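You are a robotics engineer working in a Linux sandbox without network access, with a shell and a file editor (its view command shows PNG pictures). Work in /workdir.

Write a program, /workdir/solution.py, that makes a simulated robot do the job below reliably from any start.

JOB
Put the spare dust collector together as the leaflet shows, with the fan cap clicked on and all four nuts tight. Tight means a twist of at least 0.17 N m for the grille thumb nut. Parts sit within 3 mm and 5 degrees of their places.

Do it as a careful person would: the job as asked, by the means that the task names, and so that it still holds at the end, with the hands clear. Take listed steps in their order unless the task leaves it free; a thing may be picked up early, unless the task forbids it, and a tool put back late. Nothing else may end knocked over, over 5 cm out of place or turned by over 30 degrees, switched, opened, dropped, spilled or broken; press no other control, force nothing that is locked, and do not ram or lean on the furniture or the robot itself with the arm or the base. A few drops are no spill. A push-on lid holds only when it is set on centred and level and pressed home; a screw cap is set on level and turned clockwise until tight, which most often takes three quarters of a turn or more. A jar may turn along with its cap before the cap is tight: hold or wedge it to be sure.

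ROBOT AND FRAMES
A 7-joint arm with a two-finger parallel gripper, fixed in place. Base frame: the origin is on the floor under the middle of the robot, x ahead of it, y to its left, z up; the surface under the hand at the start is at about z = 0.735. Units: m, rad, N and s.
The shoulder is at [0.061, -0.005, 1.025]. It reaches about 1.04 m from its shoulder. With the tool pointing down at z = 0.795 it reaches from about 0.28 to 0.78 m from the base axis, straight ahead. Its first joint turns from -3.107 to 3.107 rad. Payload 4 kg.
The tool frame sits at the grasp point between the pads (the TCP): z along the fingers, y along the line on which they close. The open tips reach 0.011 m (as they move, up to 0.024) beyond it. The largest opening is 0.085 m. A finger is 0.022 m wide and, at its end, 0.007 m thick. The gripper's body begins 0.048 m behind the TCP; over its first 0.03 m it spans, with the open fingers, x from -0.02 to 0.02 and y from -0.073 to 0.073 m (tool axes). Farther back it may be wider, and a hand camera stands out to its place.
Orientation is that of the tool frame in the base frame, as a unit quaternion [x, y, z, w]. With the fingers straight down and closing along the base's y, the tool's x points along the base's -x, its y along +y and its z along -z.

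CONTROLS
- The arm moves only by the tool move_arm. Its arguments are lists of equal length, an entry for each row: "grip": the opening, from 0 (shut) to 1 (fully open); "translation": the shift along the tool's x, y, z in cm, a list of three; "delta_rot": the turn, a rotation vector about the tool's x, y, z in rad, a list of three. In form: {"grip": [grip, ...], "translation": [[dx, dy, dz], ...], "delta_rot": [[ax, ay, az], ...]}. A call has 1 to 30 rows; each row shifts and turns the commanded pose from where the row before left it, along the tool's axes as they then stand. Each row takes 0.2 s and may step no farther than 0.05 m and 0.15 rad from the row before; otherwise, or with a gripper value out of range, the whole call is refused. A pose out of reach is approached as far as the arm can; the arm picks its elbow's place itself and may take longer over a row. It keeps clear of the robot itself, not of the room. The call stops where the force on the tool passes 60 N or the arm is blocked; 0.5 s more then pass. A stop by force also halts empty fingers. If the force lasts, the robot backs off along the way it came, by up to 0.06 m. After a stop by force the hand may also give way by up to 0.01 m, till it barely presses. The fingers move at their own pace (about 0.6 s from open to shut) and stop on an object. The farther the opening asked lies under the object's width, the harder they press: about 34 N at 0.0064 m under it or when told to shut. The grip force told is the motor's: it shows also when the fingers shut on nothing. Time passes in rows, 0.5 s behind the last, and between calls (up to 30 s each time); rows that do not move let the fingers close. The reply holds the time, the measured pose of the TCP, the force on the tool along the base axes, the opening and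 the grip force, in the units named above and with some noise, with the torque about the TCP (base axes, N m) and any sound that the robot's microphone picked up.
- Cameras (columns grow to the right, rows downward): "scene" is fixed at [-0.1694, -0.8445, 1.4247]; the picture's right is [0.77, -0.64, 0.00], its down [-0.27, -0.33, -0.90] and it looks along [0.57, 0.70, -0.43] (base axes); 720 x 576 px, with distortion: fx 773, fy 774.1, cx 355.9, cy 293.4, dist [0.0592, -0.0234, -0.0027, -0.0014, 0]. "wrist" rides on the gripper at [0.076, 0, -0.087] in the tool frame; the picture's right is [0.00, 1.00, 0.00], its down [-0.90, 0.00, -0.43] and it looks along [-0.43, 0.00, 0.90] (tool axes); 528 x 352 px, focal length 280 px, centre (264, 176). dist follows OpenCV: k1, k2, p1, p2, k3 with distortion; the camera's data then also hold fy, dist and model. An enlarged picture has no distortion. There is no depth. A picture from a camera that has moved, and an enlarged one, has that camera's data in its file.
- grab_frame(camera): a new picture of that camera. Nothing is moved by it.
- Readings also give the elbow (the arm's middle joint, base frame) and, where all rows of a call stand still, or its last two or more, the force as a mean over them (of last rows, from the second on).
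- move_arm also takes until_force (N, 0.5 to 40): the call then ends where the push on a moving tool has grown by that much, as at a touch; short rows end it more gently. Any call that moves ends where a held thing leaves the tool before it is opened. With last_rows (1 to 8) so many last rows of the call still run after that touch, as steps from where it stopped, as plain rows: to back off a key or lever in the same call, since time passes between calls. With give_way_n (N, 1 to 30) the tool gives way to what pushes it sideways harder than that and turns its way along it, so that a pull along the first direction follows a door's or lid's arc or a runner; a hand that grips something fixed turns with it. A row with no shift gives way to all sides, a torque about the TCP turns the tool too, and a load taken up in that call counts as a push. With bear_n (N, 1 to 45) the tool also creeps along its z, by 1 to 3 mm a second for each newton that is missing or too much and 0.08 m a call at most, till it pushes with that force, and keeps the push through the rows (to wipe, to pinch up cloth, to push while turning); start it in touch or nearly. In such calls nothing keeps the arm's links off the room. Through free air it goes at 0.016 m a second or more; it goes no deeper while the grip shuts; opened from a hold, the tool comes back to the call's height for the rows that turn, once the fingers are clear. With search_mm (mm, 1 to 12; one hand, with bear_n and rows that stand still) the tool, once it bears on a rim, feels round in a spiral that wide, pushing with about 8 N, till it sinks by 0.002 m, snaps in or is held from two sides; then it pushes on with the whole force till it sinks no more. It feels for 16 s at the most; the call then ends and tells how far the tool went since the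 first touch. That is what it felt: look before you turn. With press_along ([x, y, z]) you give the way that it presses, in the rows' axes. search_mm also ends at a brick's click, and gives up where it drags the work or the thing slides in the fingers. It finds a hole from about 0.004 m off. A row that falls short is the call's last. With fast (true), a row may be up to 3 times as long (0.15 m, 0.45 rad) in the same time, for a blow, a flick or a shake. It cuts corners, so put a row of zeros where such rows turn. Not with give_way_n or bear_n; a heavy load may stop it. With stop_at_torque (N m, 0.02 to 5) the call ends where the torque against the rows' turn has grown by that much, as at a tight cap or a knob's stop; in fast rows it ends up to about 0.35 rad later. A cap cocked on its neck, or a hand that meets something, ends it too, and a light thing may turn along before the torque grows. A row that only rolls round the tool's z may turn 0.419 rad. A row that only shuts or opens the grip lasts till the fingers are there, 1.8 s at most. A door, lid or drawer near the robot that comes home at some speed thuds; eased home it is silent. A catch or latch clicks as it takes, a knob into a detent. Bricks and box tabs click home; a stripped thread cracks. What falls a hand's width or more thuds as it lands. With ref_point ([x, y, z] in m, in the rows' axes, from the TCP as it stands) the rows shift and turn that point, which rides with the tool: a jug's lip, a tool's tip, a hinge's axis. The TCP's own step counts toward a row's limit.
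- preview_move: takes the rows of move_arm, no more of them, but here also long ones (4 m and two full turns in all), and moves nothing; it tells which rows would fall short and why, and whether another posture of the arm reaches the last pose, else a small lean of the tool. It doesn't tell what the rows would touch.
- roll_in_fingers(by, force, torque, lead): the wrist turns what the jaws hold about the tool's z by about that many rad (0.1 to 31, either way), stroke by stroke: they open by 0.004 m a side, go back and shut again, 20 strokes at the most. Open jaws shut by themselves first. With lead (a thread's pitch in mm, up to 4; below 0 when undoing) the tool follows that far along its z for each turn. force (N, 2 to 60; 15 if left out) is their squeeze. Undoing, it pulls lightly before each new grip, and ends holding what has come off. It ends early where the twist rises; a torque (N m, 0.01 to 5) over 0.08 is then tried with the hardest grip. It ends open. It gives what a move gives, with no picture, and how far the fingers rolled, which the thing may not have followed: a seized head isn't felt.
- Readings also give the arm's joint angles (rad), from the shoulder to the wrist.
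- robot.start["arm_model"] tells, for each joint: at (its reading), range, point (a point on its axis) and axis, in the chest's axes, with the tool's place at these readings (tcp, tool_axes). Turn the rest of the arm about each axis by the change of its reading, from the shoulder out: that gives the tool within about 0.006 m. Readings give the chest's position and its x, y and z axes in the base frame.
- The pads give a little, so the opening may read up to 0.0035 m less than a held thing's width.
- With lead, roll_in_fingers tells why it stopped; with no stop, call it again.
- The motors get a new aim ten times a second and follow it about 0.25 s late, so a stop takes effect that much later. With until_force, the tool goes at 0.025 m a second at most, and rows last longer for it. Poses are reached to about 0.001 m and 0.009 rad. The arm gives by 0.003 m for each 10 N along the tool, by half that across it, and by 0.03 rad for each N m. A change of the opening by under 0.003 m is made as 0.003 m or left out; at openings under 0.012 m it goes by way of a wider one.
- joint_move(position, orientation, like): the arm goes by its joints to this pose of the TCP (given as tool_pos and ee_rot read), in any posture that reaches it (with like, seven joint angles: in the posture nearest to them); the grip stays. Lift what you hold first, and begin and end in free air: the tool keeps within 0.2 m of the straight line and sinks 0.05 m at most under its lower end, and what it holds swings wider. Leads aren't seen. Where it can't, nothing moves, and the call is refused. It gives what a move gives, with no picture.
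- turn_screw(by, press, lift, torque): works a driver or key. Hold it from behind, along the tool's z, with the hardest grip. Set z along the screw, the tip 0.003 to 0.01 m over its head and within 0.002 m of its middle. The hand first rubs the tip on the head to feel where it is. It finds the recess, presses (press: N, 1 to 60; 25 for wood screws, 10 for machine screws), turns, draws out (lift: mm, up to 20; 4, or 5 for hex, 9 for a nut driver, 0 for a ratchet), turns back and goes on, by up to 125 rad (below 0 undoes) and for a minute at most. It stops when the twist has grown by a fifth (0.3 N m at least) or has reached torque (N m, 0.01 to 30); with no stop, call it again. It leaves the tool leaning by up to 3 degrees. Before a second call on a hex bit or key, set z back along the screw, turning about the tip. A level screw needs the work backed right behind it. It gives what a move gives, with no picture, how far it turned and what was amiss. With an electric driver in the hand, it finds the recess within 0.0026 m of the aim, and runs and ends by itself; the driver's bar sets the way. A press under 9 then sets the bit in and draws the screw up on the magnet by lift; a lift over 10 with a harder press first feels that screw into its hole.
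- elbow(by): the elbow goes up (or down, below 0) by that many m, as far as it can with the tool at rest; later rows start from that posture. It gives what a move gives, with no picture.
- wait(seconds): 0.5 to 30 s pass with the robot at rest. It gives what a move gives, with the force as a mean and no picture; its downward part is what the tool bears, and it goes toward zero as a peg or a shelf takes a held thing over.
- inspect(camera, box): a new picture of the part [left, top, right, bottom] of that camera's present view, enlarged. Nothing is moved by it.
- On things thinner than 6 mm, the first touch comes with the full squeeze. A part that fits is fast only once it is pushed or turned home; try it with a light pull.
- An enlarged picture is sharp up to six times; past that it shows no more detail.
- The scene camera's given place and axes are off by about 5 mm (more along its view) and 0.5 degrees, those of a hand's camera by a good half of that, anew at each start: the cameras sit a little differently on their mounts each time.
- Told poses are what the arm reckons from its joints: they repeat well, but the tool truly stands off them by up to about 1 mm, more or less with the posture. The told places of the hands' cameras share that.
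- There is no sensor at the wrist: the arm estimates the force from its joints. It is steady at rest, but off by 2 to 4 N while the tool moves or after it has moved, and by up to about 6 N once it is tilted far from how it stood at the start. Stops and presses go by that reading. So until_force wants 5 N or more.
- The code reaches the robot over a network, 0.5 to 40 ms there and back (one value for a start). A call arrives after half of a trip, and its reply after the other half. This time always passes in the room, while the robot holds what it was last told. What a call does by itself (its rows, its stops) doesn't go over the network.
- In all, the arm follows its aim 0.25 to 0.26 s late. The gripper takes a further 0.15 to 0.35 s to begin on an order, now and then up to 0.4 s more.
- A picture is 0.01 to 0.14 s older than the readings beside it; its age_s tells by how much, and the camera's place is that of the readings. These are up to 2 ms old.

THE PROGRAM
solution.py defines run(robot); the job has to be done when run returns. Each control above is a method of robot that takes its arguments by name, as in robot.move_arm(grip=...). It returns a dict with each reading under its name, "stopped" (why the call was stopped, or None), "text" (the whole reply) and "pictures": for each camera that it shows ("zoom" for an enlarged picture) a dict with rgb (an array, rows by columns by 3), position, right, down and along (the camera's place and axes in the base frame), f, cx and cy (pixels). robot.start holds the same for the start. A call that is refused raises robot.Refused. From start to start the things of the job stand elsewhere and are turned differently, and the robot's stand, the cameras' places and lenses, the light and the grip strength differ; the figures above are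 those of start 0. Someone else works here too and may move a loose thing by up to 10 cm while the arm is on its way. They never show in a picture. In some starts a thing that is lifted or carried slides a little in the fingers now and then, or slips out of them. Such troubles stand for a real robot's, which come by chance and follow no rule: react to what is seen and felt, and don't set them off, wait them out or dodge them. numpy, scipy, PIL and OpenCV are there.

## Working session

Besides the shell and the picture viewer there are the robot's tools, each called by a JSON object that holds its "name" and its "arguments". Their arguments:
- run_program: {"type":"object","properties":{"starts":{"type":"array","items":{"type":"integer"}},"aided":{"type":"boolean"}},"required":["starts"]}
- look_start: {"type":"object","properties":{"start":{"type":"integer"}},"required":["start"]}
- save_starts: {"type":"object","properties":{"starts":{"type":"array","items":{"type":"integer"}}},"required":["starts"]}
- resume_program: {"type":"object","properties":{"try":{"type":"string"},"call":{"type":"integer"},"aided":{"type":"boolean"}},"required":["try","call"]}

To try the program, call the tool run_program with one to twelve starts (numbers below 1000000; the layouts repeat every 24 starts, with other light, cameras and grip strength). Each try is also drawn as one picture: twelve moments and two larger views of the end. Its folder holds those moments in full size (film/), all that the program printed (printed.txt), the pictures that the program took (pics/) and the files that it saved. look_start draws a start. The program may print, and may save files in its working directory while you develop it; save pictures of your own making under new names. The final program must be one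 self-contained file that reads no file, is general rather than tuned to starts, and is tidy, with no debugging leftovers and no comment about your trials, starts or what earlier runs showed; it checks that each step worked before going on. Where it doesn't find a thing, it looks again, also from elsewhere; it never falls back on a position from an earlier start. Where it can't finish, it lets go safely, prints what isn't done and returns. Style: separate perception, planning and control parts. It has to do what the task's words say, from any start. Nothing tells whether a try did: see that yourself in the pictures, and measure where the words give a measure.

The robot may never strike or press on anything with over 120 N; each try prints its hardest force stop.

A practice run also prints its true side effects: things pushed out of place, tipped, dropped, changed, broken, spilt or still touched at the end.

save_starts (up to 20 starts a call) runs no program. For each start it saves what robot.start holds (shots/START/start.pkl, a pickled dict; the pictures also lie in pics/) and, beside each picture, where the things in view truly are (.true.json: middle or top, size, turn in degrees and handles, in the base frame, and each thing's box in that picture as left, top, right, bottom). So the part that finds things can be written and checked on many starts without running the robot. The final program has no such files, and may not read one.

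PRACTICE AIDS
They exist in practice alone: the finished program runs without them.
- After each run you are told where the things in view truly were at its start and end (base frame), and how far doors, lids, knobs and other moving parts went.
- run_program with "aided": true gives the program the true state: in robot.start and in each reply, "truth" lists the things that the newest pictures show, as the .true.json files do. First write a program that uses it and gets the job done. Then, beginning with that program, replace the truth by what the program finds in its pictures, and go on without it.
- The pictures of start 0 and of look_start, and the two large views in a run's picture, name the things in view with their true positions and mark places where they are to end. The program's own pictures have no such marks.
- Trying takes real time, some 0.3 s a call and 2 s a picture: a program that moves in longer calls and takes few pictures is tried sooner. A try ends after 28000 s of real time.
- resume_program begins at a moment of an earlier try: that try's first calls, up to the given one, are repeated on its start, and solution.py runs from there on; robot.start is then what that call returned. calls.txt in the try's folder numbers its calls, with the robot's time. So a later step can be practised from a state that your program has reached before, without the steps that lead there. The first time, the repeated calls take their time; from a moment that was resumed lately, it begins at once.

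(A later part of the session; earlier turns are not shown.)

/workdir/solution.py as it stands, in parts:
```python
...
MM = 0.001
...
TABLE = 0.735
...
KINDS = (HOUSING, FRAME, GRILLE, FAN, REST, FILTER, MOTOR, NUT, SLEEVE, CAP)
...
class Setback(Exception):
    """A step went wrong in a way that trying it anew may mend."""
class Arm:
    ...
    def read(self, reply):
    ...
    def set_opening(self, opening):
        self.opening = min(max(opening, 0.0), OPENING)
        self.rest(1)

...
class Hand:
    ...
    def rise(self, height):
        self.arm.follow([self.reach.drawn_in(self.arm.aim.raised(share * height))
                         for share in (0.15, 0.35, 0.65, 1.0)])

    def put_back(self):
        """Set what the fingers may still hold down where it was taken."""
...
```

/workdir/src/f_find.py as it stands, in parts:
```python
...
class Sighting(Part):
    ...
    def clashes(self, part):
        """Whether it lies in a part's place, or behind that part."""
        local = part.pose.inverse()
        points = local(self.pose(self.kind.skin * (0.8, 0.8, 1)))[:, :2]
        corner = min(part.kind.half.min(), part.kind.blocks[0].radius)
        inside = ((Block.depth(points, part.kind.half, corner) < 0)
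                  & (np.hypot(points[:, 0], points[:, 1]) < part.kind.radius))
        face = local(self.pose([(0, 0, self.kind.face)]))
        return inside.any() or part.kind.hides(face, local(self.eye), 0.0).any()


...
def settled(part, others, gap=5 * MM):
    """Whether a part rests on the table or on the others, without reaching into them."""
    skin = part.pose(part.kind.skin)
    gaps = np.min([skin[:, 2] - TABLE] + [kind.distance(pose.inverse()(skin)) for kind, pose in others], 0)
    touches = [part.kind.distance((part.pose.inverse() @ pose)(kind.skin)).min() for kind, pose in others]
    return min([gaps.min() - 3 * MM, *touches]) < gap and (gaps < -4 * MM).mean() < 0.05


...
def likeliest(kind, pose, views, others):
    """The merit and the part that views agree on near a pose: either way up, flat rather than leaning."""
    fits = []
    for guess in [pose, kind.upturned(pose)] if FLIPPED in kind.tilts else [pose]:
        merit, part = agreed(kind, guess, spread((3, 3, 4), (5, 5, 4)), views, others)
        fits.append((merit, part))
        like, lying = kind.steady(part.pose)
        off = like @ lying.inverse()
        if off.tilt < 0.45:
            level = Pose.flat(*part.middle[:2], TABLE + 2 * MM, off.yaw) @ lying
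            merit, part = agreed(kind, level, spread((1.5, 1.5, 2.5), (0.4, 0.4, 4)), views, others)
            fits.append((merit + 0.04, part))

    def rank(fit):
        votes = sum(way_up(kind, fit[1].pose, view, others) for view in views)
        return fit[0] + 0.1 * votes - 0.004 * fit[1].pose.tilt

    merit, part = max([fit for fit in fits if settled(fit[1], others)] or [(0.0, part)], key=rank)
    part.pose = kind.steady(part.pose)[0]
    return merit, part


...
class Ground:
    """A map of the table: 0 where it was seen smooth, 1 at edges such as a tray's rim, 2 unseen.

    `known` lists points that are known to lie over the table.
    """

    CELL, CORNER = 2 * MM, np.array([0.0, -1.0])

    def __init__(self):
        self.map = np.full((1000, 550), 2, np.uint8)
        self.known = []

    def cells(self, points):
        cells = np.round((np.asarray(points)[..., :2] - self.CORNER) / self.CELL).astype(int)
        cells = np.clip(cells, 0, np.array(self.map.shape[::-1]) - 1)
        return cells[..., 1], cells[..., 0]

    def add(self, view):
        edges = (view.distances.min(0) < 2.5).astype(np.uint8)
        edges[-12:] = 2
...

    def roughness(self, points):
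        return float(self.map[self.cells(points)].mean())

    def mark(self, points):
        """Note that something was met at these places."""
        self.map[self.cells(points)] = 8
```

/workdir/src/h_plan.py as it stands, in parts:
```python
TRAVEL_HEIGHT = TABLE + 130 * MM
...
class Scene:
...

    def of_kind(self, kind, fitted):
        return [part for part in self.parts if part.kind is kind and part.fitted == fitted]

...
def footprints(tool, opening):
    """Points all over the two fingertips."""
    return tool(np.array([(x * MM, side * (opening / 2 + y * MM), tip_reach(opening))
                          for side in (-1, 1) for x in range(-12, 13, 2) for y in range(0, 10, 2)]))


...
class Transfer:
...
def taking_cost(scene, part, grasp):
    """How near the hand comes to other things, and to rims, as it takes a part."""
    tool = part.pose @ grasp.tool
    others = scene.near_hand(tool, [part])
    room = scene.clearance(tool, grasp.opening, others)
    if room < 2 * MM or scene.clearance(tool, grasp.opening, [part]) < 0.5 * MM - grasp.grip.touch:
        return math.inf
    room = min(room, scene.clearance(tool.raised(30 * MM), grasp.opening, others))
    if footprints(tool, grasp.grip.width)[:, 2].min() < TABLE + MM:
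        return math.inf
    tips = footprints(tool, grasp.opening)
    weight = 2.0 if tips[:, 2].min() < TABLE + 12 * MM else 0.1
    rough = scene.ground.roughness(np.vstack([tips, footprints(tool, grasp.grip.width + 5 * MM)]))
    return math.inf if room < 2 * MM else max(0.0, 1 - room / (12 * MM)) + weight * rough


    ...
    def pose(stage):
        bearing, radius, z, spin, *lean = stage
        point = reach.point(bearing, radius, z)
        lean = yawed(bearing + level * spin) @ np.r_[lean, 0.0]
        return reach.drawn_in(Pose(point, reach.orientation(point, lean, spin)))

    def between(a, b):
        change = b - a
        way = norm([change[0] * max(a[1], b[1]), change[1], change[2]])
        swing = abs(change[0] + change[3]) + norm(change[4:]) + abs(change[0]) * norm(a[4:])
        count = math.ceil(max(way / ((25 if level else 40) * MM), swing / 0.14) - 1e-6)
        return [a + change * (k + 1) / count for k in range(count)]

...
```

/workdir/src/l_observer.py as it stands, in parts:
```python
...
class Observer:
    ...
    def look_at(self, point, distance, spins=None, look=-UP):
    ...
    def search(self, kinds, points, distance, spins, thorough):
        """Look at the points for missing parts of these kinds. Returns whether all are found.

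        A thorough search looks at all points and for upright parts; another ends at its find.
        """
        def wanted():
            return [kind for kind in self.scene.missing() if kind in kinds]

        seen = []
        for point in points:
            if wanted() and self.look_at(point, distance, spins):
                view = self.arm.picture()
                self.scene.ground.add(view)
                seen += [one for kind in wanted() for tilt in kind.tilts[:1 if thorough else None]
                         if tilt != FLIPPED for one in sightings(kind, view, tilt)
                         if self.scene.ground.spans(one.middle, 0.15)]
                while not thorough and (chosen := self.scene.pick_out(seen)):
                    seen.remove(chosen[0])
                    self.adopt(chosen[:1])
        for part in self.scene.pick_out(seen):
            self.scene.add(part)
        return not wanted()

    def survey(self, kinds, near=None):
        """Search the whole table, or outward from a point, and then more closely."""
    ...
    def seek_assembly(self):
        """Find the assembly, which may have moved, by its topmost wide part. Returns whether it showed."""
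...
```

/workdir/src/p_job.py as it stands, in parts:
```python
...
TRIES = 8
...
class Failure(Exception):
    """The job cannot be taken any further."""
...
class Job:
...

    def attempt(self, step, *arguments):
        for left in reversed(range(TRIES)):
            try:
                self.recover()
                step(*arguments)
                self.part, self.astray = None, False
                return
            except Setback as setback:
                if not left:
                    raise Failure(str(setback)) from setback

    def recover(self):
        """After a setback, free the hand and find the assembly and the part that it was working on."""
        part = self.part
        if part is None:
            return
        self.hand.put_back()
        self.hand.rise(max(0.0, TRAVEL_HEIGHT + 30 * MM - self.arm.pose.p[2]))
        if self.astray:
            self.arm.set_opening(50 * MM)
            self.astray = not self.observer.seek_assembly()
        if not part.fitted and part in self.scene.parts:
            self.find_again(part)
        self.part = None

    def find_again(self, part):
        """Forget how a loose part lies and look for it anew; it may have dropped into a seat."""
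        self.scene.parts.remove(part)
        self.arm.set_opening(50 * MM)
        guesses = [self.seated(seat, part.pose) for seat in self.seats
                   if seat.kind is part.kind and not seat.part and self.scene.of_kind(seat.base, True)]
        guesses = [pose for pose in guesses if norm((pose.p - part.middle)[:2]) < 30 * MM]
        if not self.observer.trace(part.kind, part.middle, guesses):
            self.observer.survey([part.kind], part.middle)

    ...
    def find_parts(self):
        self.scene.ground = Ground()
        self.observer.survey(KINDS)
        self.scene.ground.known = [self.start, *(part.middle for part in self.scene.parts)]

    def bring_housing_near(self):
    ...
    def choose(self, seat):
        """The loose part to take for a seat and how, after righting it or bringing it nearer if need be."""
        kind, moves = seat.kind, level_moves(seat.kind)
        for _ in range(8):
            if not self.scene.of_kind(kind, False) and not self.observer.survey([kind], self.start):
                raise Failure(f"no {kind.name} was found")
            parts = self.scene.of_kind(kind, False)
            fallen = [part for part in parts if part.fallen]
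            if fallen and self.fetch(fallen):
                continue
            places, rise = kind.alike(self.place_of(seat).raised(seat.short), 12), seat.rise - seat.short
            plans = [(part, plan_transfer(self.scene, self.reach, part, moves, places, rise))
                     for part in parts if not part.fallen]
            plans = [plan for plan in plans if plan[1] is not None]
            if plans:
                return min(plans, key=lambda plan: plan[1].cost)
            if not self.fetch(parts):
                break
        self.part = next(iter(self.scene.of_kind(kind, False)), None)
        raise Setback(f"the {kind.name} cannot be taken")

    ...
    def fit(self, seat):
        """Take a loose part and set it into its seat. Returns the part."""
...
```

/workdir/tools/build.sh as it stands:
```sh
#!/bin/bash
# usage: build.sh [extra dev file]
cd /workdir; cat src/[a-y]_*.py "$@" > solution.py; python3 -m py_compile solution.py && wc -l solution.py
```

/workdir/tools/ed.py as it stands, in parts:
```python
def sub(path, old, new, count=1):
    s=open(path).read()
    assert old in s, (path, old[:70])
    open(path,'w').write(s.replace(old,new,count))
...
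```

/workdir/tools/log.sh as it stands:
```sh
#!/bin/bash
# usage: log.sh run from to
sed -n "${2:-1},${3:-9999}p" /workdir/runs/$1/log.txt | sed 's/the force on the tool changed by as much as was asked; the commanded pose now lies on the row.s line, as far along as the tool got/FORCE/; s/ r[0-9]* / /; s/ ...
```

View /workdir/view/top.png

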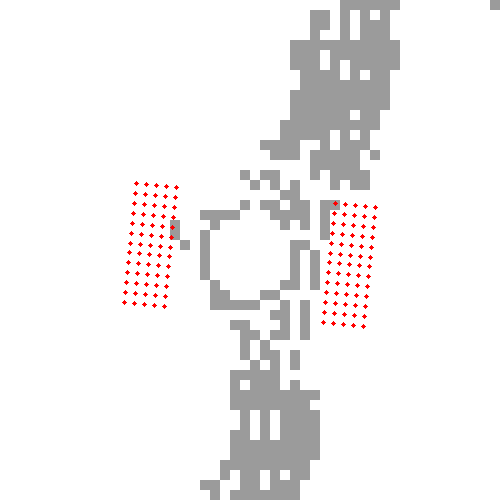

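```bash
cd /workdir; tools/log.sh 037_start394 1 140 210; ls runs/037_start394/*.jpg | head -50 | tr '\n' ' '; find runs -name pics -type d | head; find runs -name '*_zoom.png' | wc -l
```

```text
#1 t3 unwind [0.62 0.46 -0.04 1.23 0.01 1.45 1.49]
#9 t12 examine 0.88 housing mid [589.33 106.17 46.14] y48 t0 
#11 t16 match v11 housing: sup 0.89 share 1.00 d [-0.73 -2.73 -4.88] [-0.16 0.18 -0.06] surprise 18.1 [588.4 103.3 -4.7 y48.4 t0.3]
#13 t19 match v13 housing: sup 0.85 share 1.00 d [0.09 -2.93 -5.23] [0.03 -0.24 -0.02] surprise 15.9 [589.5 103.3 -5.0 y48.5 t0.1]
#15 t23 match v15 housing: sup 0.93 share 1.00 d [-1.26 -2.11 -5.49] [-0.03 -0.22 -0.06] surprise 21.5 [588.2 104.0 -5.3 y48.4 t0.1]
#17 t26 match v17 housing: sup 0.87 share 1.00 d [-0.02 -1.28 -5.48] [-0.1 -0.27 -0.11] surprise 19.1 [589.4 104.8 -5.3 y48.4 t0.2]
#21 t32 find_housing [588.7 103.8 0.0 y-41.6 t0.1] mount [-0.89 2.64 -4.2] stand (array([0.95, 0.1 , 0.88]), array([0.22, 0.18]), np.float64(59.27957203291517))
#53 t88 elbow {'by': 0.05090954117601364} swivel 0.67 -> 0.20 [0.14 0.6 1.26] [-0.27 0.38 0.54] moved 0.4 dt 2.1
#116 t138 find_parts sing[588.7 103.8 0.0 y-41.6 t0.1] rame[738.2 500.0 3.8 y88.0 t0.1] ille[753.0 -254.1 12.6 y-97.3 t0.4] heel[717.3 332.6 4.2 y10.2 t0.6] rest[800.1 333.9 4.9 y88.1 t2.8] lter[601.3 -315.5 2.
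#116 t138 bring_housing_near [588.7 103.8 0.0 y-41.6 t0.1]
#118 t142 match v118 motor: sup 0.93 share 1.00 d [-0.07 -0.57 -0.86] [-0.17 0.63 -0.18] surprise 1.0 [582.8 423.6 2.7 y-2.5 t0.6]
#121 t146 match v121 motor: sup 0.94 share 1.00 d [0.2 0.29 1.16] [0. 0.11 0.13] surprise 2.3 [583.1 424.0 3.9 y-2.4 t0.2]
#123 t148 take motor from tilt 0 pitch 0 skew 0 at [0. 0.] w 40.0 ff 19.5 in-hand offset [-0.42 0. -0.89] [0. -0.08 -0.] q [0.59 1.17 -0.27 0.8 0.27 1.21 -0.85]
#125 t149 match v125 motor: sup 0.95 share 0.83 d [-0.01 -0.22 0.58] [0.05 0.06 0.04] surprise 1.4 [582.9 423.3 24.4 y-2.8 t0.2]
#127 t154 match v127 motor: sup 0.97 share 0.83 d [0.06 0.03 0.21] [-0.08 0.12 0.08] surprise 0.6 [589.1 103.2 110.3 y48.4 t0.5]
#128 t154 match v128 housing: sup 0.90 share 0.68 d [-0.05 0.36 -0.56] [-0.06 0.01 -0.1] surprise 1.0 [588.6 104.1 -0.6 y-41.7 t0.1]
#131 t156 match v131 housing: sup 0.89 share 0.57 d [0.26 -0.2 0.44] [0.1 -0.01 0.04] surprise 0.9 [588.9 104.0 0.0 y-41.6 t0.0]
#133 t160 TEXT stopped in row 9: FORCE F [1.3 -0.4 0.5] w 40.0
#133 t160 lower left 4.9 F [1.3 -0.4 0.5] lateral [0.48 0.]
#134 t161 TEXT stopped in row 4: FORCE F [-0.8 -1.4 -3.5] w 40.0
#134 t161 lower left 2.8 F [-0.8 -1.4 -3.5] lateral [-0.48 -0.13]
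#135 t178 TEXT the tool went since the first touch: [-0.0023, -0.001, -0.0007] F [0.95 -0.67 5.42] w 40.0
#135 t178 feel_for left -0.9
#137 t181 let_go lean 0
#138 t181 match v138 motor: sup 0.97 share 0.87 d [-2. -0.86 -0.77] [-0.09 -0.11 0.27] surprise 2.9 [586.9 103.1 10.7 y48.6 t0.2]
#138 t181 install DONE motor [587.2 103.4 11.4 y-41.6 t0.1] 
#140 t184 match v140 fan wheel: sup 0.75 share 1.00 d [1.97 0.06 3.69] [-0.15 0.55 -0.09] surprise 1.6 [719.2 332.6 7.9 y10.1 t0.2]
#143 t188 match v143 fan wheel: sup 0.70 share 0.80 d [-0.81 0.06 -2.51] [0.04 -0.1 -0.07] surprise 4.5 [718.4 332.7 5.2 y10.1 t0.2]
#144 t189 take fan wheel from tilt 0 pitch 6 skew 0 at [0. 0.] w 26.0 ff 19.8 in-hand offset [-0.31 -0. -0.95] [-0. -0.25 0.] q [0.42 1.28 -0.28 0.52 0.32 1.27 -0.4]
#146 t190 match v146 fan wheel: sup 0.69 share 0.70 d [-1.6 -0.51 -3.21] [-0.02 0.16 -0.03] surprise 6.3 [717.3 332.0 23.3 y9.9 t0.3]
#148 t194 match v148 fan wheel: sup 0.61 share 0.70 d [-0.55 -0.2 -0.94] [0.18 -0.48 0.07] surprise 2.1 [587.0 102.4 110.5 y10.0 t0.6]
#149 t194 match v149 motor: sup 0.96 share 0.41 d [-0.17 -0.41 0.35] [0.24 -0.43 0.08] surprise 0.9 [587.2 103.1 11.8 y-41.5 t0.5]
#152 t196 match v152 motor: sup 0.98 share 0.18 d [0.16 0.27 0.02] [-0.15 -0.2 -0.14] surprise 0.4 [587.3 103.2 11.6 y-41.6 t0.3]
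#154 t200 lower left -1.3 F [-1.2 -0.7 -0.2] lateral [0.07 -0.34]
#156 t203 let_go lean 6
#157 t203 match v157 fan wheel: sup 0.74 share 0.88 d [0.9 0.31 -1.31] [-0.02 0.68 -0.58] surprise 1.7 [588.0 103.6 30.3 y9.4 t0.6]
#157 t203 install DONE fan wheel [588.1 103.6 30.8 y-41.8 t0.2] 
#159 t213 elbow {'by': 0.035881969835940386} swivel 0.56 -> 0.23 [0.16 0.9 -0.7] [0.38 0.8 -0.28] moved 0.9 dt 1.6
#160 t213 match v160 fan cap: sup 0.94 share 1.00 d [0.22 -0.6 1.17] [-0.09 -0.22 -0.] surprise 0.5 [516.9 331.1 1.2 y-3.7 t0.3]
#163 t217 match v163 fan cap: sup 0.91 share 1.00 d [-0.41 0.29 -0.32] [-0.04 -0.41 -0.02] surprise 1.9 [516.5 331.4 0.6 y-3.7 t0.4]
#166 t225 let_go lean 0
#166 t225 take SETBACK the fingers do not close on the fan cap
#166 t225 install SETBACK the fingers do not close on the fan cap
#166 t225 put_back 
#180 t246 examine 0.94 fan cap mid [515.15 330.17 4.93] y-141 t0 
#180 t246 trace True 0 fan cap near [517.93 331.22 739.97] 
#182 t256 match v182 fan cap: sup 0.96 share 1.00 d [-0.31 -0.29 -0.11] [0.5 -0.06 -0.04] surprise 0.3 [514.8 329.9 -0.1 y-140.7 t0.6]
#184 t260 TEXT stopped in row 13: FORCE F [0.2 0.4 -0.6] w 32.3
#184 t260 take SETBACK the fingers met something beside the fan cap
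#184 t260 install SETBACK the fingers met something beside the fan cap
#184 t260 put_back 
#198 t285 examine 0.95 fan cap mid [515.32 329.96 5.54] y144 t0 
#198 t285 trace True 0 fan cap near [514.85 329.88 739.9] 
#200 t294 match v200 fan cap: sup 0.96 share 1.00 d [-1. -0.34 0.26] [-0.01 -0.34 -0.06] surprise 0.4 [514.3 329.6 0.9 y143.7 t0.3]
#202 t298 TEXT stopped in row 13: FORCE F [0.8 -1.4 -0.7] w 32.3
#202 t298 take SETBACK the fingers met something beside the fan cap
#202 t298 install SETBACK the fingers met something beside the fan cap
#202 t298 put_back 
#216 t321 examine 0.93 fan cap mid [514.78 329.99 4.75] y-129 t0 
#216 t321 trace True 0 fan cap near [514.31 329.61 740.75] 
#218 t331 match v218 fan cap: sup 0.90 share 1.00 d [0.32 0.01 0.99] [0.6 0.23 0.] surprise 0.5 [515.1 330.1 1.0 y-128.6 t0.7]
#220 t336 TEXT stopped in row 13: FORCE F [-0.4 -1.4 -0.8] w 32.3
#220 t336 take SETBACK the fingers met something beside the fan cap
#220 t336 install SETBACK the fingers met something beside the fan cap
#220 t336 put_back 
#234 t360 examine 0.91 fan cap mid [514.64 330.13 5.36] y-3 t0 
#234 t360 trace True 0 fan cap near [515.06 330.01 740.68] 
#236 t370 match v236 fan cap: sup 0.98 share 1.00 d [0.25 -0.29 -0.25] [0.57 0.11 -0.02] surprise 0.4 [514.9 329.9 0.2 y-3.1 t0.7]
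#238 t375 TEXT stopped in row 13: FORCE F [-0.3 -0.9 -0.9] w 32.3
#238 t375 take SETBACK the fingers met something beside the fan cap
#238 t375 install SETBACK the fingers met something beside the fan cap
#238 t375 put_back 
#252 t398 examine 0.93 fan cap mid [514.87 329.96 5.24] y100 t0 
#252 t398 trace True 0 fan cap near [514.89 329.84 740.18] 
#254 t408 match v254 fan cap: sup 0.91 share 1.00 d [0.88 0.2 -1.9] [0.27 -0.25 -0.18] surprise 0.7 [515.8 330.2 -1.6 y99.6 t0.4]
#257 t412 match v257 fan cap: sup 0.98 share 1.00 d [-0.89 0.61 2.02] [-0.21 0.38 1.01] surprise 2.9 [514.8 330.8 0.9 y100.7 t0.4]
#261 t421 let_go lean 0
#261 t421 take SETBACK the fingers do not close on the fan cap
#261 t421 install SETBACK the fingers do not close on the fan cap
#261 t421 put_back 
#273 t440 elbow {'by': 0.037807663248394616} swivel 0.61 -> 0.16 [-0.15 1.06 -0.67] [0.08 0.96 -0.16] moved 0.7 dt 1.8
#276 t443 examine 0.94 fan cap mid [515.32 330.02 5.65] y1 t0 
#276 t443 trace True 0 fan cap near [515.72 330.36 739.64] 
#278 t452 match v278 fan cap: sup 0.95 share 1.00 d [0.26 -0.66 -0.19] [0.42 -0.08 -0.02] surprise 0.4 [515.6 329.4 0.5 y0.9 t0.4]
#280 t456 TEXT stopped in row 13: FORCE F [0.9 -1.8 -0.3] w 31.6
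#280 t456 take SETBACK the fingers met something beside the fan cap
#280 t456 install SETBACK the fingers met something beside the fan cap
#280 t456 put_back 
#294 t478 examine 0.92 fan cap mid [515.2 329.83 4.68] y100 t0 
#294 t478 trace True 0 fan cap near [515.58 329.36 740.52] 
#296 t486 match v296 fan cap: sup 0.94 share 1.00 d [-0.25 -0.07 1.37] [-0.13 -0.29 -0.04] surprise 0.5 [515.0 329.8 1.4 y99.7 t0.3]
#298 t490 TEXT stopped in row 13: FORCE F [0.9 -2. -0.3] w 31.6
#298 t490 take SETBACK the fingers met something beside the fan cap
#298 t490 install SETBACK the fingers met something beside the fan cap
#298 t490 FAILURE the fingers met something beside the fan cap
#298 t490 put_back 
runs/037_start394/m011_housing.jpg runs/037_start394/m013_housing.jpg runs/037_start394/m015_housing.jpg runs/037_start394/m017_housing.jpg runs/037_start394/m118_motor.jpg runs/037_start394/m121_motor.jpg runs/037_start394/m125_motor.jpg runs/037_start394/m127_motor.jpg runs/037_start394/m128_housing.jpg runs/037_start394/m131_housing.jpg runs/037_start394/m138_motor.jpg runs/037_start394/m140_wheel.jpg runs/037_start394/m143_wheel.jpg runs/037_start394/m146_wheel.jpg runs/037_start394/m148_wheel.jpg runs/037_start394/m149_motor.jpg runs/037_start394/m152_motor.jpg runs/037_start394/m157_wheel.jpg runs/037_start394/m160_cap.jpg runs/037_start394/m163_cap.jpg runs/037_start394/m182_cap.jpg runs/037_start394/m200_cap.jpg runs/037_start394/m218_cap.jpg runs/037_start394/m236_cap.jpg runs/037_start394/m254_cap.jpg runs/037_start394/m257_cap.jpg runs/037_start394/m278_cap.jpg runs/037_start394/m296_cap.jpg runs/003_start2/pics
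1
```

```bash
cd /workdir; cat tools/mont.py | head -30; python3 - <<'E'
import cv2,numpy as np
fs=['m140_wheel','m160_cap','m163_cap','m182_cap','m254_cap','m257_cap']
ims=[cv2.imread(f'runs/037_start394/{f}.jpg') for f in fs]
print([i.shape for i in ims])
ims=[cv2.resize(i,(480,320)) for i in ims]
cv2.imwrite('view/m.png',np.vstack([np.hstack(ims[:3]),np.hstack(ims[3:])]))
E
grep find_parts runs/037_start394/log.txt; cat runs/037_start394/printed.txt
```

```text
import sys, cv2, numpy as np
def montage(ims, cols, scale=1.0):
    h=max(i.shape[0] for i in ims); w=max(i.shape[1] for i in ims)
    rows=(len(ims)+cols-1)//cols
    M=np.zeros((rows*h,cols*w,3),np.uint8)
    for k,i in enumerate(ims):
        if i.ndim==2: i=cv2.cvtColor(i,cv2.COLOR_GRAY2BGR)
        M[(k//cols)*h:(k//cols)*h+i.shape[0],(k%cols)*w:(k%cols)*w+i.shape[1]]=i
    if scale!=1: M=cv2.resize(M,None,fx=scale,fy=scale,interpolation=cv2.INTER_AREA if scale<1 else cv2.INTER_CUBIC)
    return M
if __name__=='__main__':
    out=sys.argv[1]; cols=int(sys.argv[2]); sc=float(sys.argv[3])
    cv2.imwrite(out,montage([cv2.imread(p) for p in sys.argv[4:]],cols,sc))
[(352, 528, 3), (352, 528, 3), (352, 528, 3), (352, 528, 3), (352, 528, 3), (352, 528, 3)]
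#116 t138 r192 find_parts sing[588.7 103.8 0.0 y-41.6 t0.1] rame[738.2 500.0 3.8 y88.0 t0.1] ille[753.0 -254.1 12.6 y-97.3 t0.4] heel[717.3 332.6 4.2 y10.2 t0.6] rest[800.1 333.9 4.9 y88.1 t2.8] lter[601.3 -315.5 2.8 y-0.0 t6.0] lter[587.1 546.7 2.8 y147.1 t1.2] otor[583.1 424.3 3.6 y-2.4 t0.1]  nut[643.5 -98.7 4.2 y0.5 t0.1]  nut[630.5 -194.9 6.3 y10.6 t0.1]  nut[594.1 -75.2 4.9 y6.8 t0.1]  nut[585.7 -229.7 0.6 y23.7 t0.2] eeve[739.0 -1.2 -0.0 y4.4 t0.7] eeve[738.9 -134.0 1.7 y0.0 t0.0] eeve[665.8 -135.4 2.0 y0.0 t0.1] eeve[766.7 67.9 0.5 y3.5 t0.2]  cap[516.7 331.7 0.0 y-3.7 t0.0]
Stopped: the fingers met something beside the fan cap.
Not done: fan cap, spacer sleeve, spacer sleeve, spacer sleeve, spacer sleeve, filter frame, filter, filter, grille, thumb nut, thumb nut, thumb nut, thumb nut, wrist rest.
```

View /workdir/view/m.png

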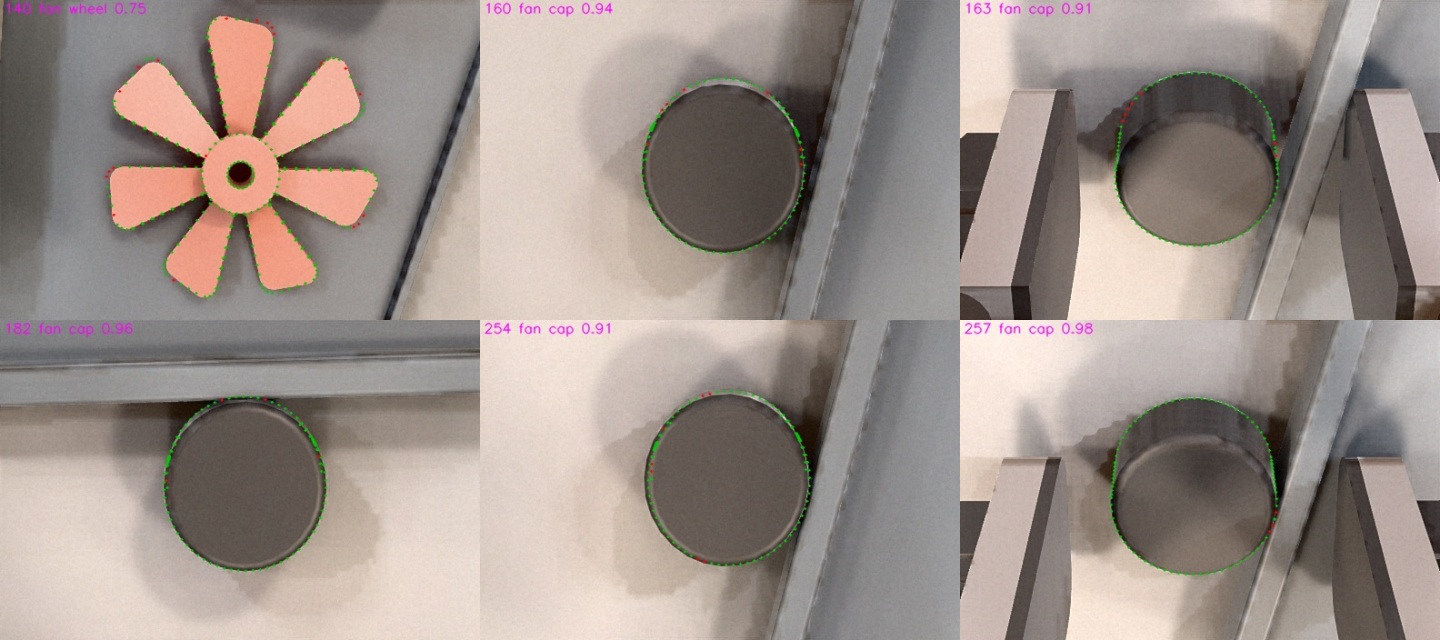

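View /workdir/runs/037_start394/film.png

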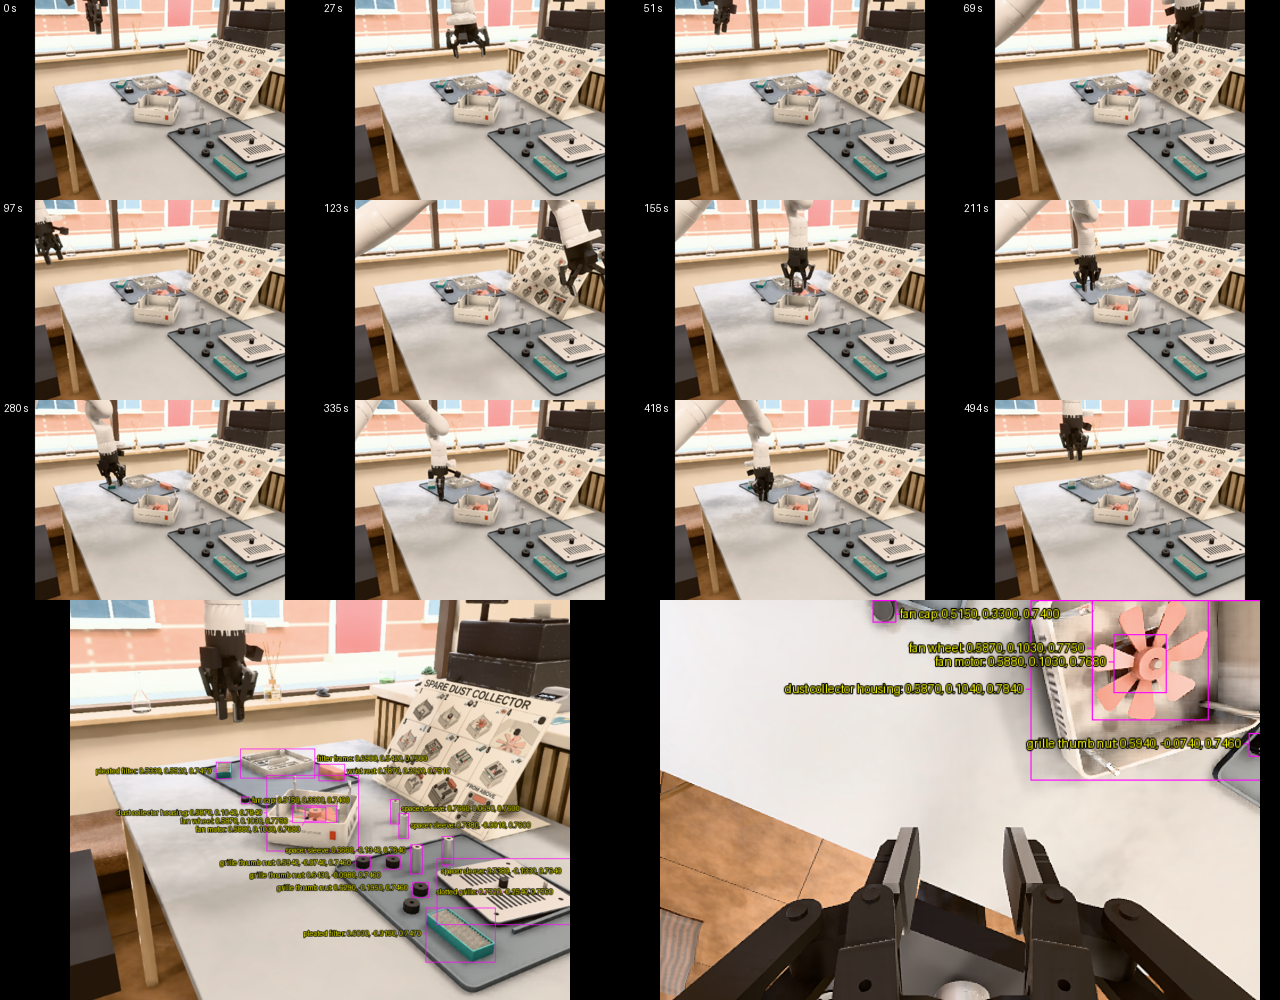

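```bash
cd /workdir; cp -r src dev/src_037; cat > /tmp/e1.py <<'E'
exec(open('tools/ed.py').read())
f='src/f_find.py'
sub(f,'''        points = local(self.pose(self.kind.skin * (0.8, 0.8, 1)))[:, :2]
''','''        points = local(self.pose(self.kind.skin * (0.8, 0.8, 1))) - part.kind.middle
        points = points[np.abs(points[:, 2]) < part.kind.height / 2 + 20 * MM, :2]
''')
sub(f,'''    """Whether a part rests on the table or on the others, without reaching into them."""
    skin = part.pose(part.kind.skin)
''','''    """Whether a part rests on the table, on a tray or on the others, without reaching into them."""
    skin, tray = part.pose(part.kind.skin), (12 if part.kind.radius > 30 * MM else 3) * MM
''')
sub(f,'min([gaps.min() - 3 * MM, *touches])','min([gaps.min() - tray, *touches])')
sub(f,'''    merit, part = max([fit for fit in fits if settled(fit[1], others)] or [(0.0, part)], key=rank)
''','''    merit, part = max(((merit - 0.25 * (not settled(part, others)), part) for merit, part in fits), key=rank)
''')
sub(f,'''    `known` lists points that are known to lie over the table.
    """

    CELL, CORNER = 2 * MM, np.array([0.0, -1.0])

    def __init__(self):
        self.map = np.full((1000, 550), 2, np.uint8)
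        self.known = []
''','''    `bumps` counts how often the fingers have met something at each place, and `known` lists
    points that are known to lie over the table.
    """

    CELL, CORNER = 2 * MM, np.array([0.0, -1.0])

    def __init__(self):
        self.map = np.full((1000, 550), 2, np.uint8)
        self.bumps = np.zeros_like(self.map)
        self.known = []

    def forget(self):
        self.map[:] = 2
''')
between(f,'    def roughness(self, points):',None,'''    def roughness(self, points):
        return float(self.map[self.cells(points)].mean())

    def hazard(self, points, weight):
        """A cost for fingertips at the points: for edges, for earlier bumps and most for both at once."""
        edges, bumps = (layer[self.cells(points)].astype(float) for layer in (self.map, self.bumps))
        return float((weight * edges * (1 + 4 * bumps) + bumps).mean())

    def mark(self, points):
        """Note that something was met at these places."""
        self.bumps[self.cells(points)] += 1
''')
f='src/h_plan.py'
sub(f,'''    weight = 2.0 if tips[:, 2].min() < TABLE + 12 * MM else 0.1
    rough = scene.ground.roughness(np.vstack([tips, footprints(tool, grasp.grip.width + 5 * MM)]))
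    return math.inf if room < 2 * MM else max(0.0, 1 - room / (12 * MM)) + weight * rough
''','''    weight = 2.5 if tips[:, 2].min() < TABLE + 12 * MM else 0.1
    hazard = scene.ground.hazard(np.vstack([tips, footprints(tool, grasp.grip.width + 5 * MM)]), weight)
    return math.inf if room < 2 * MM else max(0.0, 1 - room / (12 * MM)) + hazard
''')
sub(f,'''    def of_kind(self, kind, fitted):''','''    def forget_survey(self):
        """Keep only the parts that are fitted or were examined from close by."""
        self.parts = [part for part in self.parts if part.fitted or not isinstance(part, Sighting)]
        self.ground.forget()

    def of_kind(self, kind, fitted):''')
f='src/l_observer.py'
sub(f,'if wanted() and self.look_at(point, distance, spins):','if (thorough or wanted()) and self.look_at(point, distance, spins):')
f='src/p_job.py'
between(f,'    def attempt(self, step','    def find_again','''    def attempt(self, step, *arguments):
        for count in range(1, TRIES + 1):
            try:
                if count > 1:
                    self.recover()
                step(*arguments)
                self.part, self.astray = None, False
                return
            except Setback as setback:
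                if count == TRIES:
                    raise Failure(str(setback)) from setback

    def recover(self):
        """After a setback, free the hand and look anew for what may have moved.

        Where a part could not even be taken, the table is not as it was seen and is surveyed again.
        """
        part, untaken = self.part, self.hand.held is None and not self.astray
        self.hand.put_back()
        self.hand.rise(max(0.0, TRAVEL_HEIGHT + 30 * MM - self.arm.pose.p[2]))
        self.arm.set_opening(50 * MM)
        if self.astray:
            self.astray = not self.observer.seek_assembly()
        if part in self.scene.parts and not part.fitted:
            self.find_again(part)
        self.part = None
        if untaken and self.scene.ground.known:
            self.find_parts()

''')
sub(f,'''        self.scene.ground = Ground()
        self.observer.survey(KINDS)
        self.scene.ground.known = [self.start, *(part.middle for part in self.scene.parts)]
''','''        self.scene.forget_survey()
        self.observer.survey(KINDS)
        if not self.scene.ground.known:
            self.scene.ground.known = [self.start, *(part.middle for part in self.scene.parts)]
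''')
sub(f,'raise Failure(f"no {kind.name} was found")','raise Setback(f"no {kind.name} was found")')
E
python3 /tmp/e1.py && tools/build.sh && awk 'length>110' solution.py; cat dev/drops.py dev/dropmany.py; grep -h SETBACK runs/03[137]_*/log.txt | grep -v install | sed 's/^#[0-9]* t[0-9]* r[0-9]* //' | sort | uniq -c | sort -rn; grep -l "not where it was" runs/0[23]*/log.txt
```

```text
2359 solution.py
DROPS={MOTOR:4,FAN:3}
# ---- dev harness: let small parts fall over the housing again and again, then let the job recover ----
TRIES=14
_measure=Job.measure_seat
def measure_seat(self,seat):
    part=self.hand.held
    if part is not None and DROPS.get(part.kind,0)>0:
        DROPS[part.kind]-=1
        rng=np.random.default_rng(int(abs(self.arm.joints.sum())*1e6))
        H=self.fitted(HOUSING).pose
        while True:
            at=rng.uniform(-78,78,2)*MM
            if np.abs(at).max()>12*MM: break
        pose=part.pose.shifted((H(np.r_[at,0])-part.middle)*(1,1,0))
        self.hand.move(part.pose.raised(TABLE+0.13-part.pose.p[2]))
        self.hand.move(pose.raised(TABLE+0.13-pose.p[2]))
        say('DROP',part.kind.name,at*1000)
        self.arm.set_opening(self.arm.width+12*MM); self.arm.rest(4)
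        raise Setback('dropped on purpose')
    return _measure(self,seat)
Job.measure_seat=measure_seat
def dump(job,name):
    s=job.scene
    pickle.dump(dict(parts=[(p.kind.name,p.pose.p,p.pose.R,p.fitted) for p in s.parts],ground=s.ground.map,known=s.ground.known,stand=s.stand and (s.stand.place.p,s.stand.place.R,s.stand.half),
        start={k:job.arm.robot.start[k] for k in ('arm_model','chest position','chest axes')},truth=DEV['truth']),open(f'{name}{DEV["n"]:03d}.pkl','wb'))
_choose=Job.choose; STUCK=[0]
def choose(self,seat):
    dump(self,'choose')
    try: r=_choose(self,seat)
    except Setback as e:
        if 'cannot be taken' in str(e):
            dump(self,'stuck'); STUCK[0]+=1
            if STUCK[0]>1: raise Failure(str(e))
        raise
    STUCK[0]=0
    return r
Job.choose=choose
_survey=Observer.survey
def survey(self,kinds,near=None):
    if near is not None and kinds!=[HOUSING]:
        say('SURVEY',kinds[0].name,truth_near(kinds[0],self.scene.parts[0].middle))
        if any(TK.get(t['name']) is kinds[0] and np.abs(self.scene.parts[0].pose.inverse()(t['centre'])[:2]).max()<0.08 and t['centre'][2]<0.765 for t in DEV['truth']): raise Failure('not seen in the housing')
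    return _survey(self,kinds,near)
Observer.survey=survey
_leaflet=leaflet
def leaflet():
    seats=_leaflet()
    return seats[:1+max(k for k,s in enumerate(seats[:4]) if s.kind in DROPS)]
      8 take SETBACK the thumb nut is not between the fingers
      6 take SETBACK the fingers met something beside the fan cap
      6 seek_assembly SETBACK the housing is not to be seen
      2 take SETBACK the wrist rest is not where it was
      2 take SETBACK the fingers do not close on the fan cap
      2 take SETBACK the fan cap is not between the fingers
      2 screw SETBACK a nut does not get tight
      2 fetch SETBACK the wrist rest is not where it was
      2 bring_housing_near SETBACK the housing does not stand within reach
      1 take SETBACK the wrist rest is not between the fingers
      1 take SETBACK the fingers met something beside the thumb nut
      1 take SETBACK the filter frame is not where it was
      1 fetch SETBACK the wrist rest has left the fingers
      1 fetch SETBACK the filter frame is not where it was
      1 fetch SETBACK the arm was stopped on its way
runs/023_start110/log.txt
runs/023_start98/log.txt
runs/023_start99/log.txt
runs/024_start101/log.txt
runs/024_start102/log.txt
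runs/024_start104/log.txt
runs/024_start97/log.txt
runs/029_start101/log.txt
runs/029_start104/log.txt
runs/029_start106/log.txt
runs/029_start110/log.txt
runs/029_start203/log.txt
runs/029_start205/log.txt
runs/029_start97/log.txt
runs/030_start204/log.txt
runs/033_start348/log.txt
runs/033_start352/log.txt
runs/037_start385/log.txt
```

```bash
cd /workdir; for r in 033_start348 033_start352 037_start385 030_start204 023_start110 023_start98 023_start99; do echo == $r; grep -B2 -A6 "take SETBACK.*not where it was" runs/$r/log.txt | grep -v "install SETBACK\|put_back\|fetch SETBACK" | cut -c1-170 | head -8; done; grep -l "nut is not between" runs/03*/log.txt; grep -l "does not get tight" runs/03*/log.txt
```

```text
== 033_start348
#634 t1151 r2049 elbow {'by': 0.03906347674104738} swivel 0.96 -> 0.31 [ 0.18  1.39 -0.93] [ 0.29  1.3  -0.25] moved 0.4 dt 2.4
#635 t1151 r2049   match v635 wrist rest: sup 0.04 share 1.00 d [-1.89  6.4   1.13] [ 0.08 -0.04  1.22] surprise 2.3 [761.4 438.6 5.5 y90.6 t3.6]
#635 t1151 r2049 take SETBACK the wrist rest is not where it was
#649 t1177 r2076 examine 1.03 wrist rest mid [764.1  528.1   16.49] y90 t1 
#649 t1177 r2076 trace True 0 wrist rest near [764.03 432.29 751.34] 
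#651 t1183 r2080 elbow {'by': 0.02} swivel 0.55 -> 0.38 [ 0.32  1.41 -0.49] [ 0.35  1.39 -0.31] moved 0.5 dt 1.2
== 033_start352
#192 t262 r331 install DONE spacer sleeve [561.3 176.0 11.2 y-37.6 t0.2] 
#194 t267 r336   match v194 filter frame: sup 0.58 share 0.57 d [-0.86  0.72  0.29] [-0.09  0.49  0.14] surprise 0.5 [625.6 635.5 3.5 y90.5 t0.3]
#194 t267 r336 take SETBACK the filter frame is not where it was
#208 t298 r373 examine 0.95 filter frame mid [625.75 635.74  16.19] y1 t0 
#208 t298 r373 trace True 0 filter frame near [626.48 634.76 749.75] 
#210 t304 r378   match v210 filter frame: sup 0.89 share 0.56 d [0.87 0.6  1.65] [ 0.03 -0.1  -0.03] surprise 0.7 [626.6 636.3 6.3 y0.5 t0.0]
== 037_start385
#590 t1056 r1754 elbow {'by': 0.04318189504706896} swivel 1.03 -> 0.42 [ 0.16  1.37 -1.01] [ 0.25  1.27 -0.38] moved 0.4 dt 2.4
#591 t1056 r1754   match v591 wrist rest: sup 0.03 share 1.00 d [-3.93 -1.24 -0.24] [-0.04 -0.18  3.38] surprise 1.6 [758.7 380.8 2.9 y93.4 t2.7]
#591 t1056 r1754 take SETBACK the wrist rest is not where it was
#605 t1074 r1769 examine 1.03 wrist rest mid [764.8  469.5   16.65] y89 t0 
#605 t1074 r1769 trace True 0 wrist rest near [763.15 382.1  750.16] 
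#607 t1082 r1773 elbow {'by': 0.030163748867901106} swivel 0.81 -> 0.32 [ 0.14  1.46 -0.77] [ 0.24  1.39 -0.26] moved 0.4 dt 2.1
== 030_start204
#51 t75 r126 find_parts sing[621.2 218.4 -0.2 y19.7 t0.1] rame[696.8 597.5 3.7 y89.7 t0.3] ille[781.0 -229.1 11.5 y67.2 t4.1] heel[633.8 424.5 4.7 y30.8 t0.5] rest[764.0 
#53 t81 r130   match v53 thumb nut: sup 0.00 share 0.00 d [0. 0. 0.] [0. 0. 0.] surprise -1.0 [417.3 -201.9 0.5 y2.0 t0.1]
#53 t81 r130 take SETBACK the thumb nut is not where it was
#53 t81 r130 HARNESS setback the thumb nut is not where it was
#67 t99 r151 examine 0.90 thumb nut mid [ 416.96 -202.      6.34] y-58 t0 TRUE [ 416. -201.    7.] foot 0 yaw 123.0 tilt 0
#67 t99 r151 trace True thumb nut near [ 417.3  -201.89  742.4 ] 
#69 t105 r155   match v69 thumb nut: sup 0.00 share 0.00 d [0. 0. 0.] [0. 0. 0.] surprise -1.0 [535.2 62.3 -0.9 y4.8 t0.2]
#69 t105 r155 take SETBACK the thumb nut is not where it was
== 023_start110
#47 t75 r157 bring_housing_near [595.5 111.7 0.0 y-173.5 t0.1]
#49 t84 r166   match v49 motor: sup 0.00 share 1.00 d [0. 0. 0.] [0. 0. 0.] surprise 0.0 [556.0 377.9 3.8 y66.2 t0.2]
#49 t84 r166 take SETBACK the motor is not where it was
#49 t84 r166 fit SETBACK the motor is not where it was
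#57 t93 r176 elbow {'by': 0.026591043465730036} swivel 0.59 -> 0.29 [1.33 1.01 0.73] [1.2  0.96 0.39] moved 0.9 dt 1.5
#58 t93 r191 trace True motor near [556.02 377.99 759.99] [604.0 295.6 4.4 y56.8 t0.9] mid [603.94 295.9   25.56] TRUE [604. 295.  25.] foot 4 yaw 146.0 tilt 0
#60 t105 r202   match v60 motor: sup 0.95 share 1.00 d [-0.27 -0.76 -0.03] [ 0.71  0.12 -0.41] surprise 1.0 [603.6 295.1 4.3 y56.4 t0.2]
#63 t110 r206   match v63 motor: sup 0.88 share 1.00 d [0.24 0.14 0.06] [0.07 0.22 0.01] surprise 1.0 [603.8 295.1 4.4 y56.4 t0.6]
== 023_start98
#47 t75 r162 bring_housing_near [566.3 167.1 -0.0 y173.9 t0.1]
#49 t82 r169   match v49 motor: sup 0.06 share 1.00 d [ 4.23 -6.17  1.92] [-0.02 -0.01  0.06] surprise 2.6 [541.1 481.4 4.9 y-1.4 t0.4]
#49 t82 r169 take SETBACK the motor is not where it was
#49 t82 r169 fit SETBACK the motor is not where it was
#57 t92 r182 trace True motor near [536.76 487.65 759.22] [572.0 411.8 4.3 y-0.2 t0.3] mid [572.11 411.74  25.54] TRUE [572. 412.  25.] foot 4 yaw 0.0 tilt 0
#59 t96 r188   match v59 motor: sup 0.96 share 1.00 d [-0.41 -0.03 -0.24] [-0.06 -0.04  0.28] surprise 0.2 [571.6 411.7 4.1 y0.1 t0.2]
#62 t101 r194   match v62 motor: sup 0.80 share 1.00 d [0.55 0.   0.03] [-0.64 -0.05 -0.03] surprise 2.7 [572.2 411.5 4.1 y0.1 t0.5]
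#63 t102 r196 take motor pitch 0 skew 0 at [0. 0.] w 39.9 ff 22.6 in-hand offset [ 0.   -0.86 -0.45] [ 0.01 -0.   -0.  ] q [ 0.7   1.1   0.07  0.92 -0.07  1.13  0.93]
== 023_start99
#362 t526 r923 fit DONE grille [617.7 127.4 83.6 y15.9 t0.1] TRUE [619. 128.  93.] foot 84 yaw 16.0 tilt 0
#364 t533 r934   match v364 thumb nut: sup 0.32 share 0.89 d [-10.44  -2.04   0.38] [-0.39 -0.01 -0.57] surprise 3.6 [734.7 -140.2 5.1 y9.7 t0.3]
#364 t533 r934 take SETBACK the thumb nut is not where it was
#364 t533 r934 fit SETBACK the thumb nut is not where it was
#372 t541 r944 trace True thumb nut near [ 745.16 -138.13  746.68] [727.1 -146.2 4.7 y5.8 t1.8] mid [ 727.13 -146.02   11.68] TRUE [ 728. -145.   11.] foot 4 yaw 126.0 ti
#374 t548 r956   match v374 thumb nut: sup 0.83 share 1.00 d [ 0.22 -0.27 -0.09] [-0.22 -0.39 -0.43] surprise 0.4 [727.3 -146.5 4.7 y5.3 t2.0]
#377 t552 r960   match v377 thumb nut: sup 0.93 share 1.00 d [ 0.35  0.7  -0.33] [ 1.73 -0.48  0.02] surprise 2.7 [727.7 -145.6 4.3 y5.4 t0.1]
#378 t555 r965 take thumb nut pitch 0 skew 0 at [0. 0.] w 24.7 ff 31.3 in-hand offset [-0.16 -0.16 -1.57] [-0.01  0.01  0.  ] q [-0.16  1.18  0.14  0.75 -0.1   1.22  1.13
runs/030_start200/log.txt
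runs/030_start220/log.txt
runs/031_start316/log.txt
runs/031_start331/log.txt
runs/033_start344/log.txt
runs/033_start352/log.txt
runs/033_start359/log.txt
runs/037_start384/log.txt
runs/037_start386/log.txt
runs/037_start387/log.txt
runs/033_start350/log.txt
```

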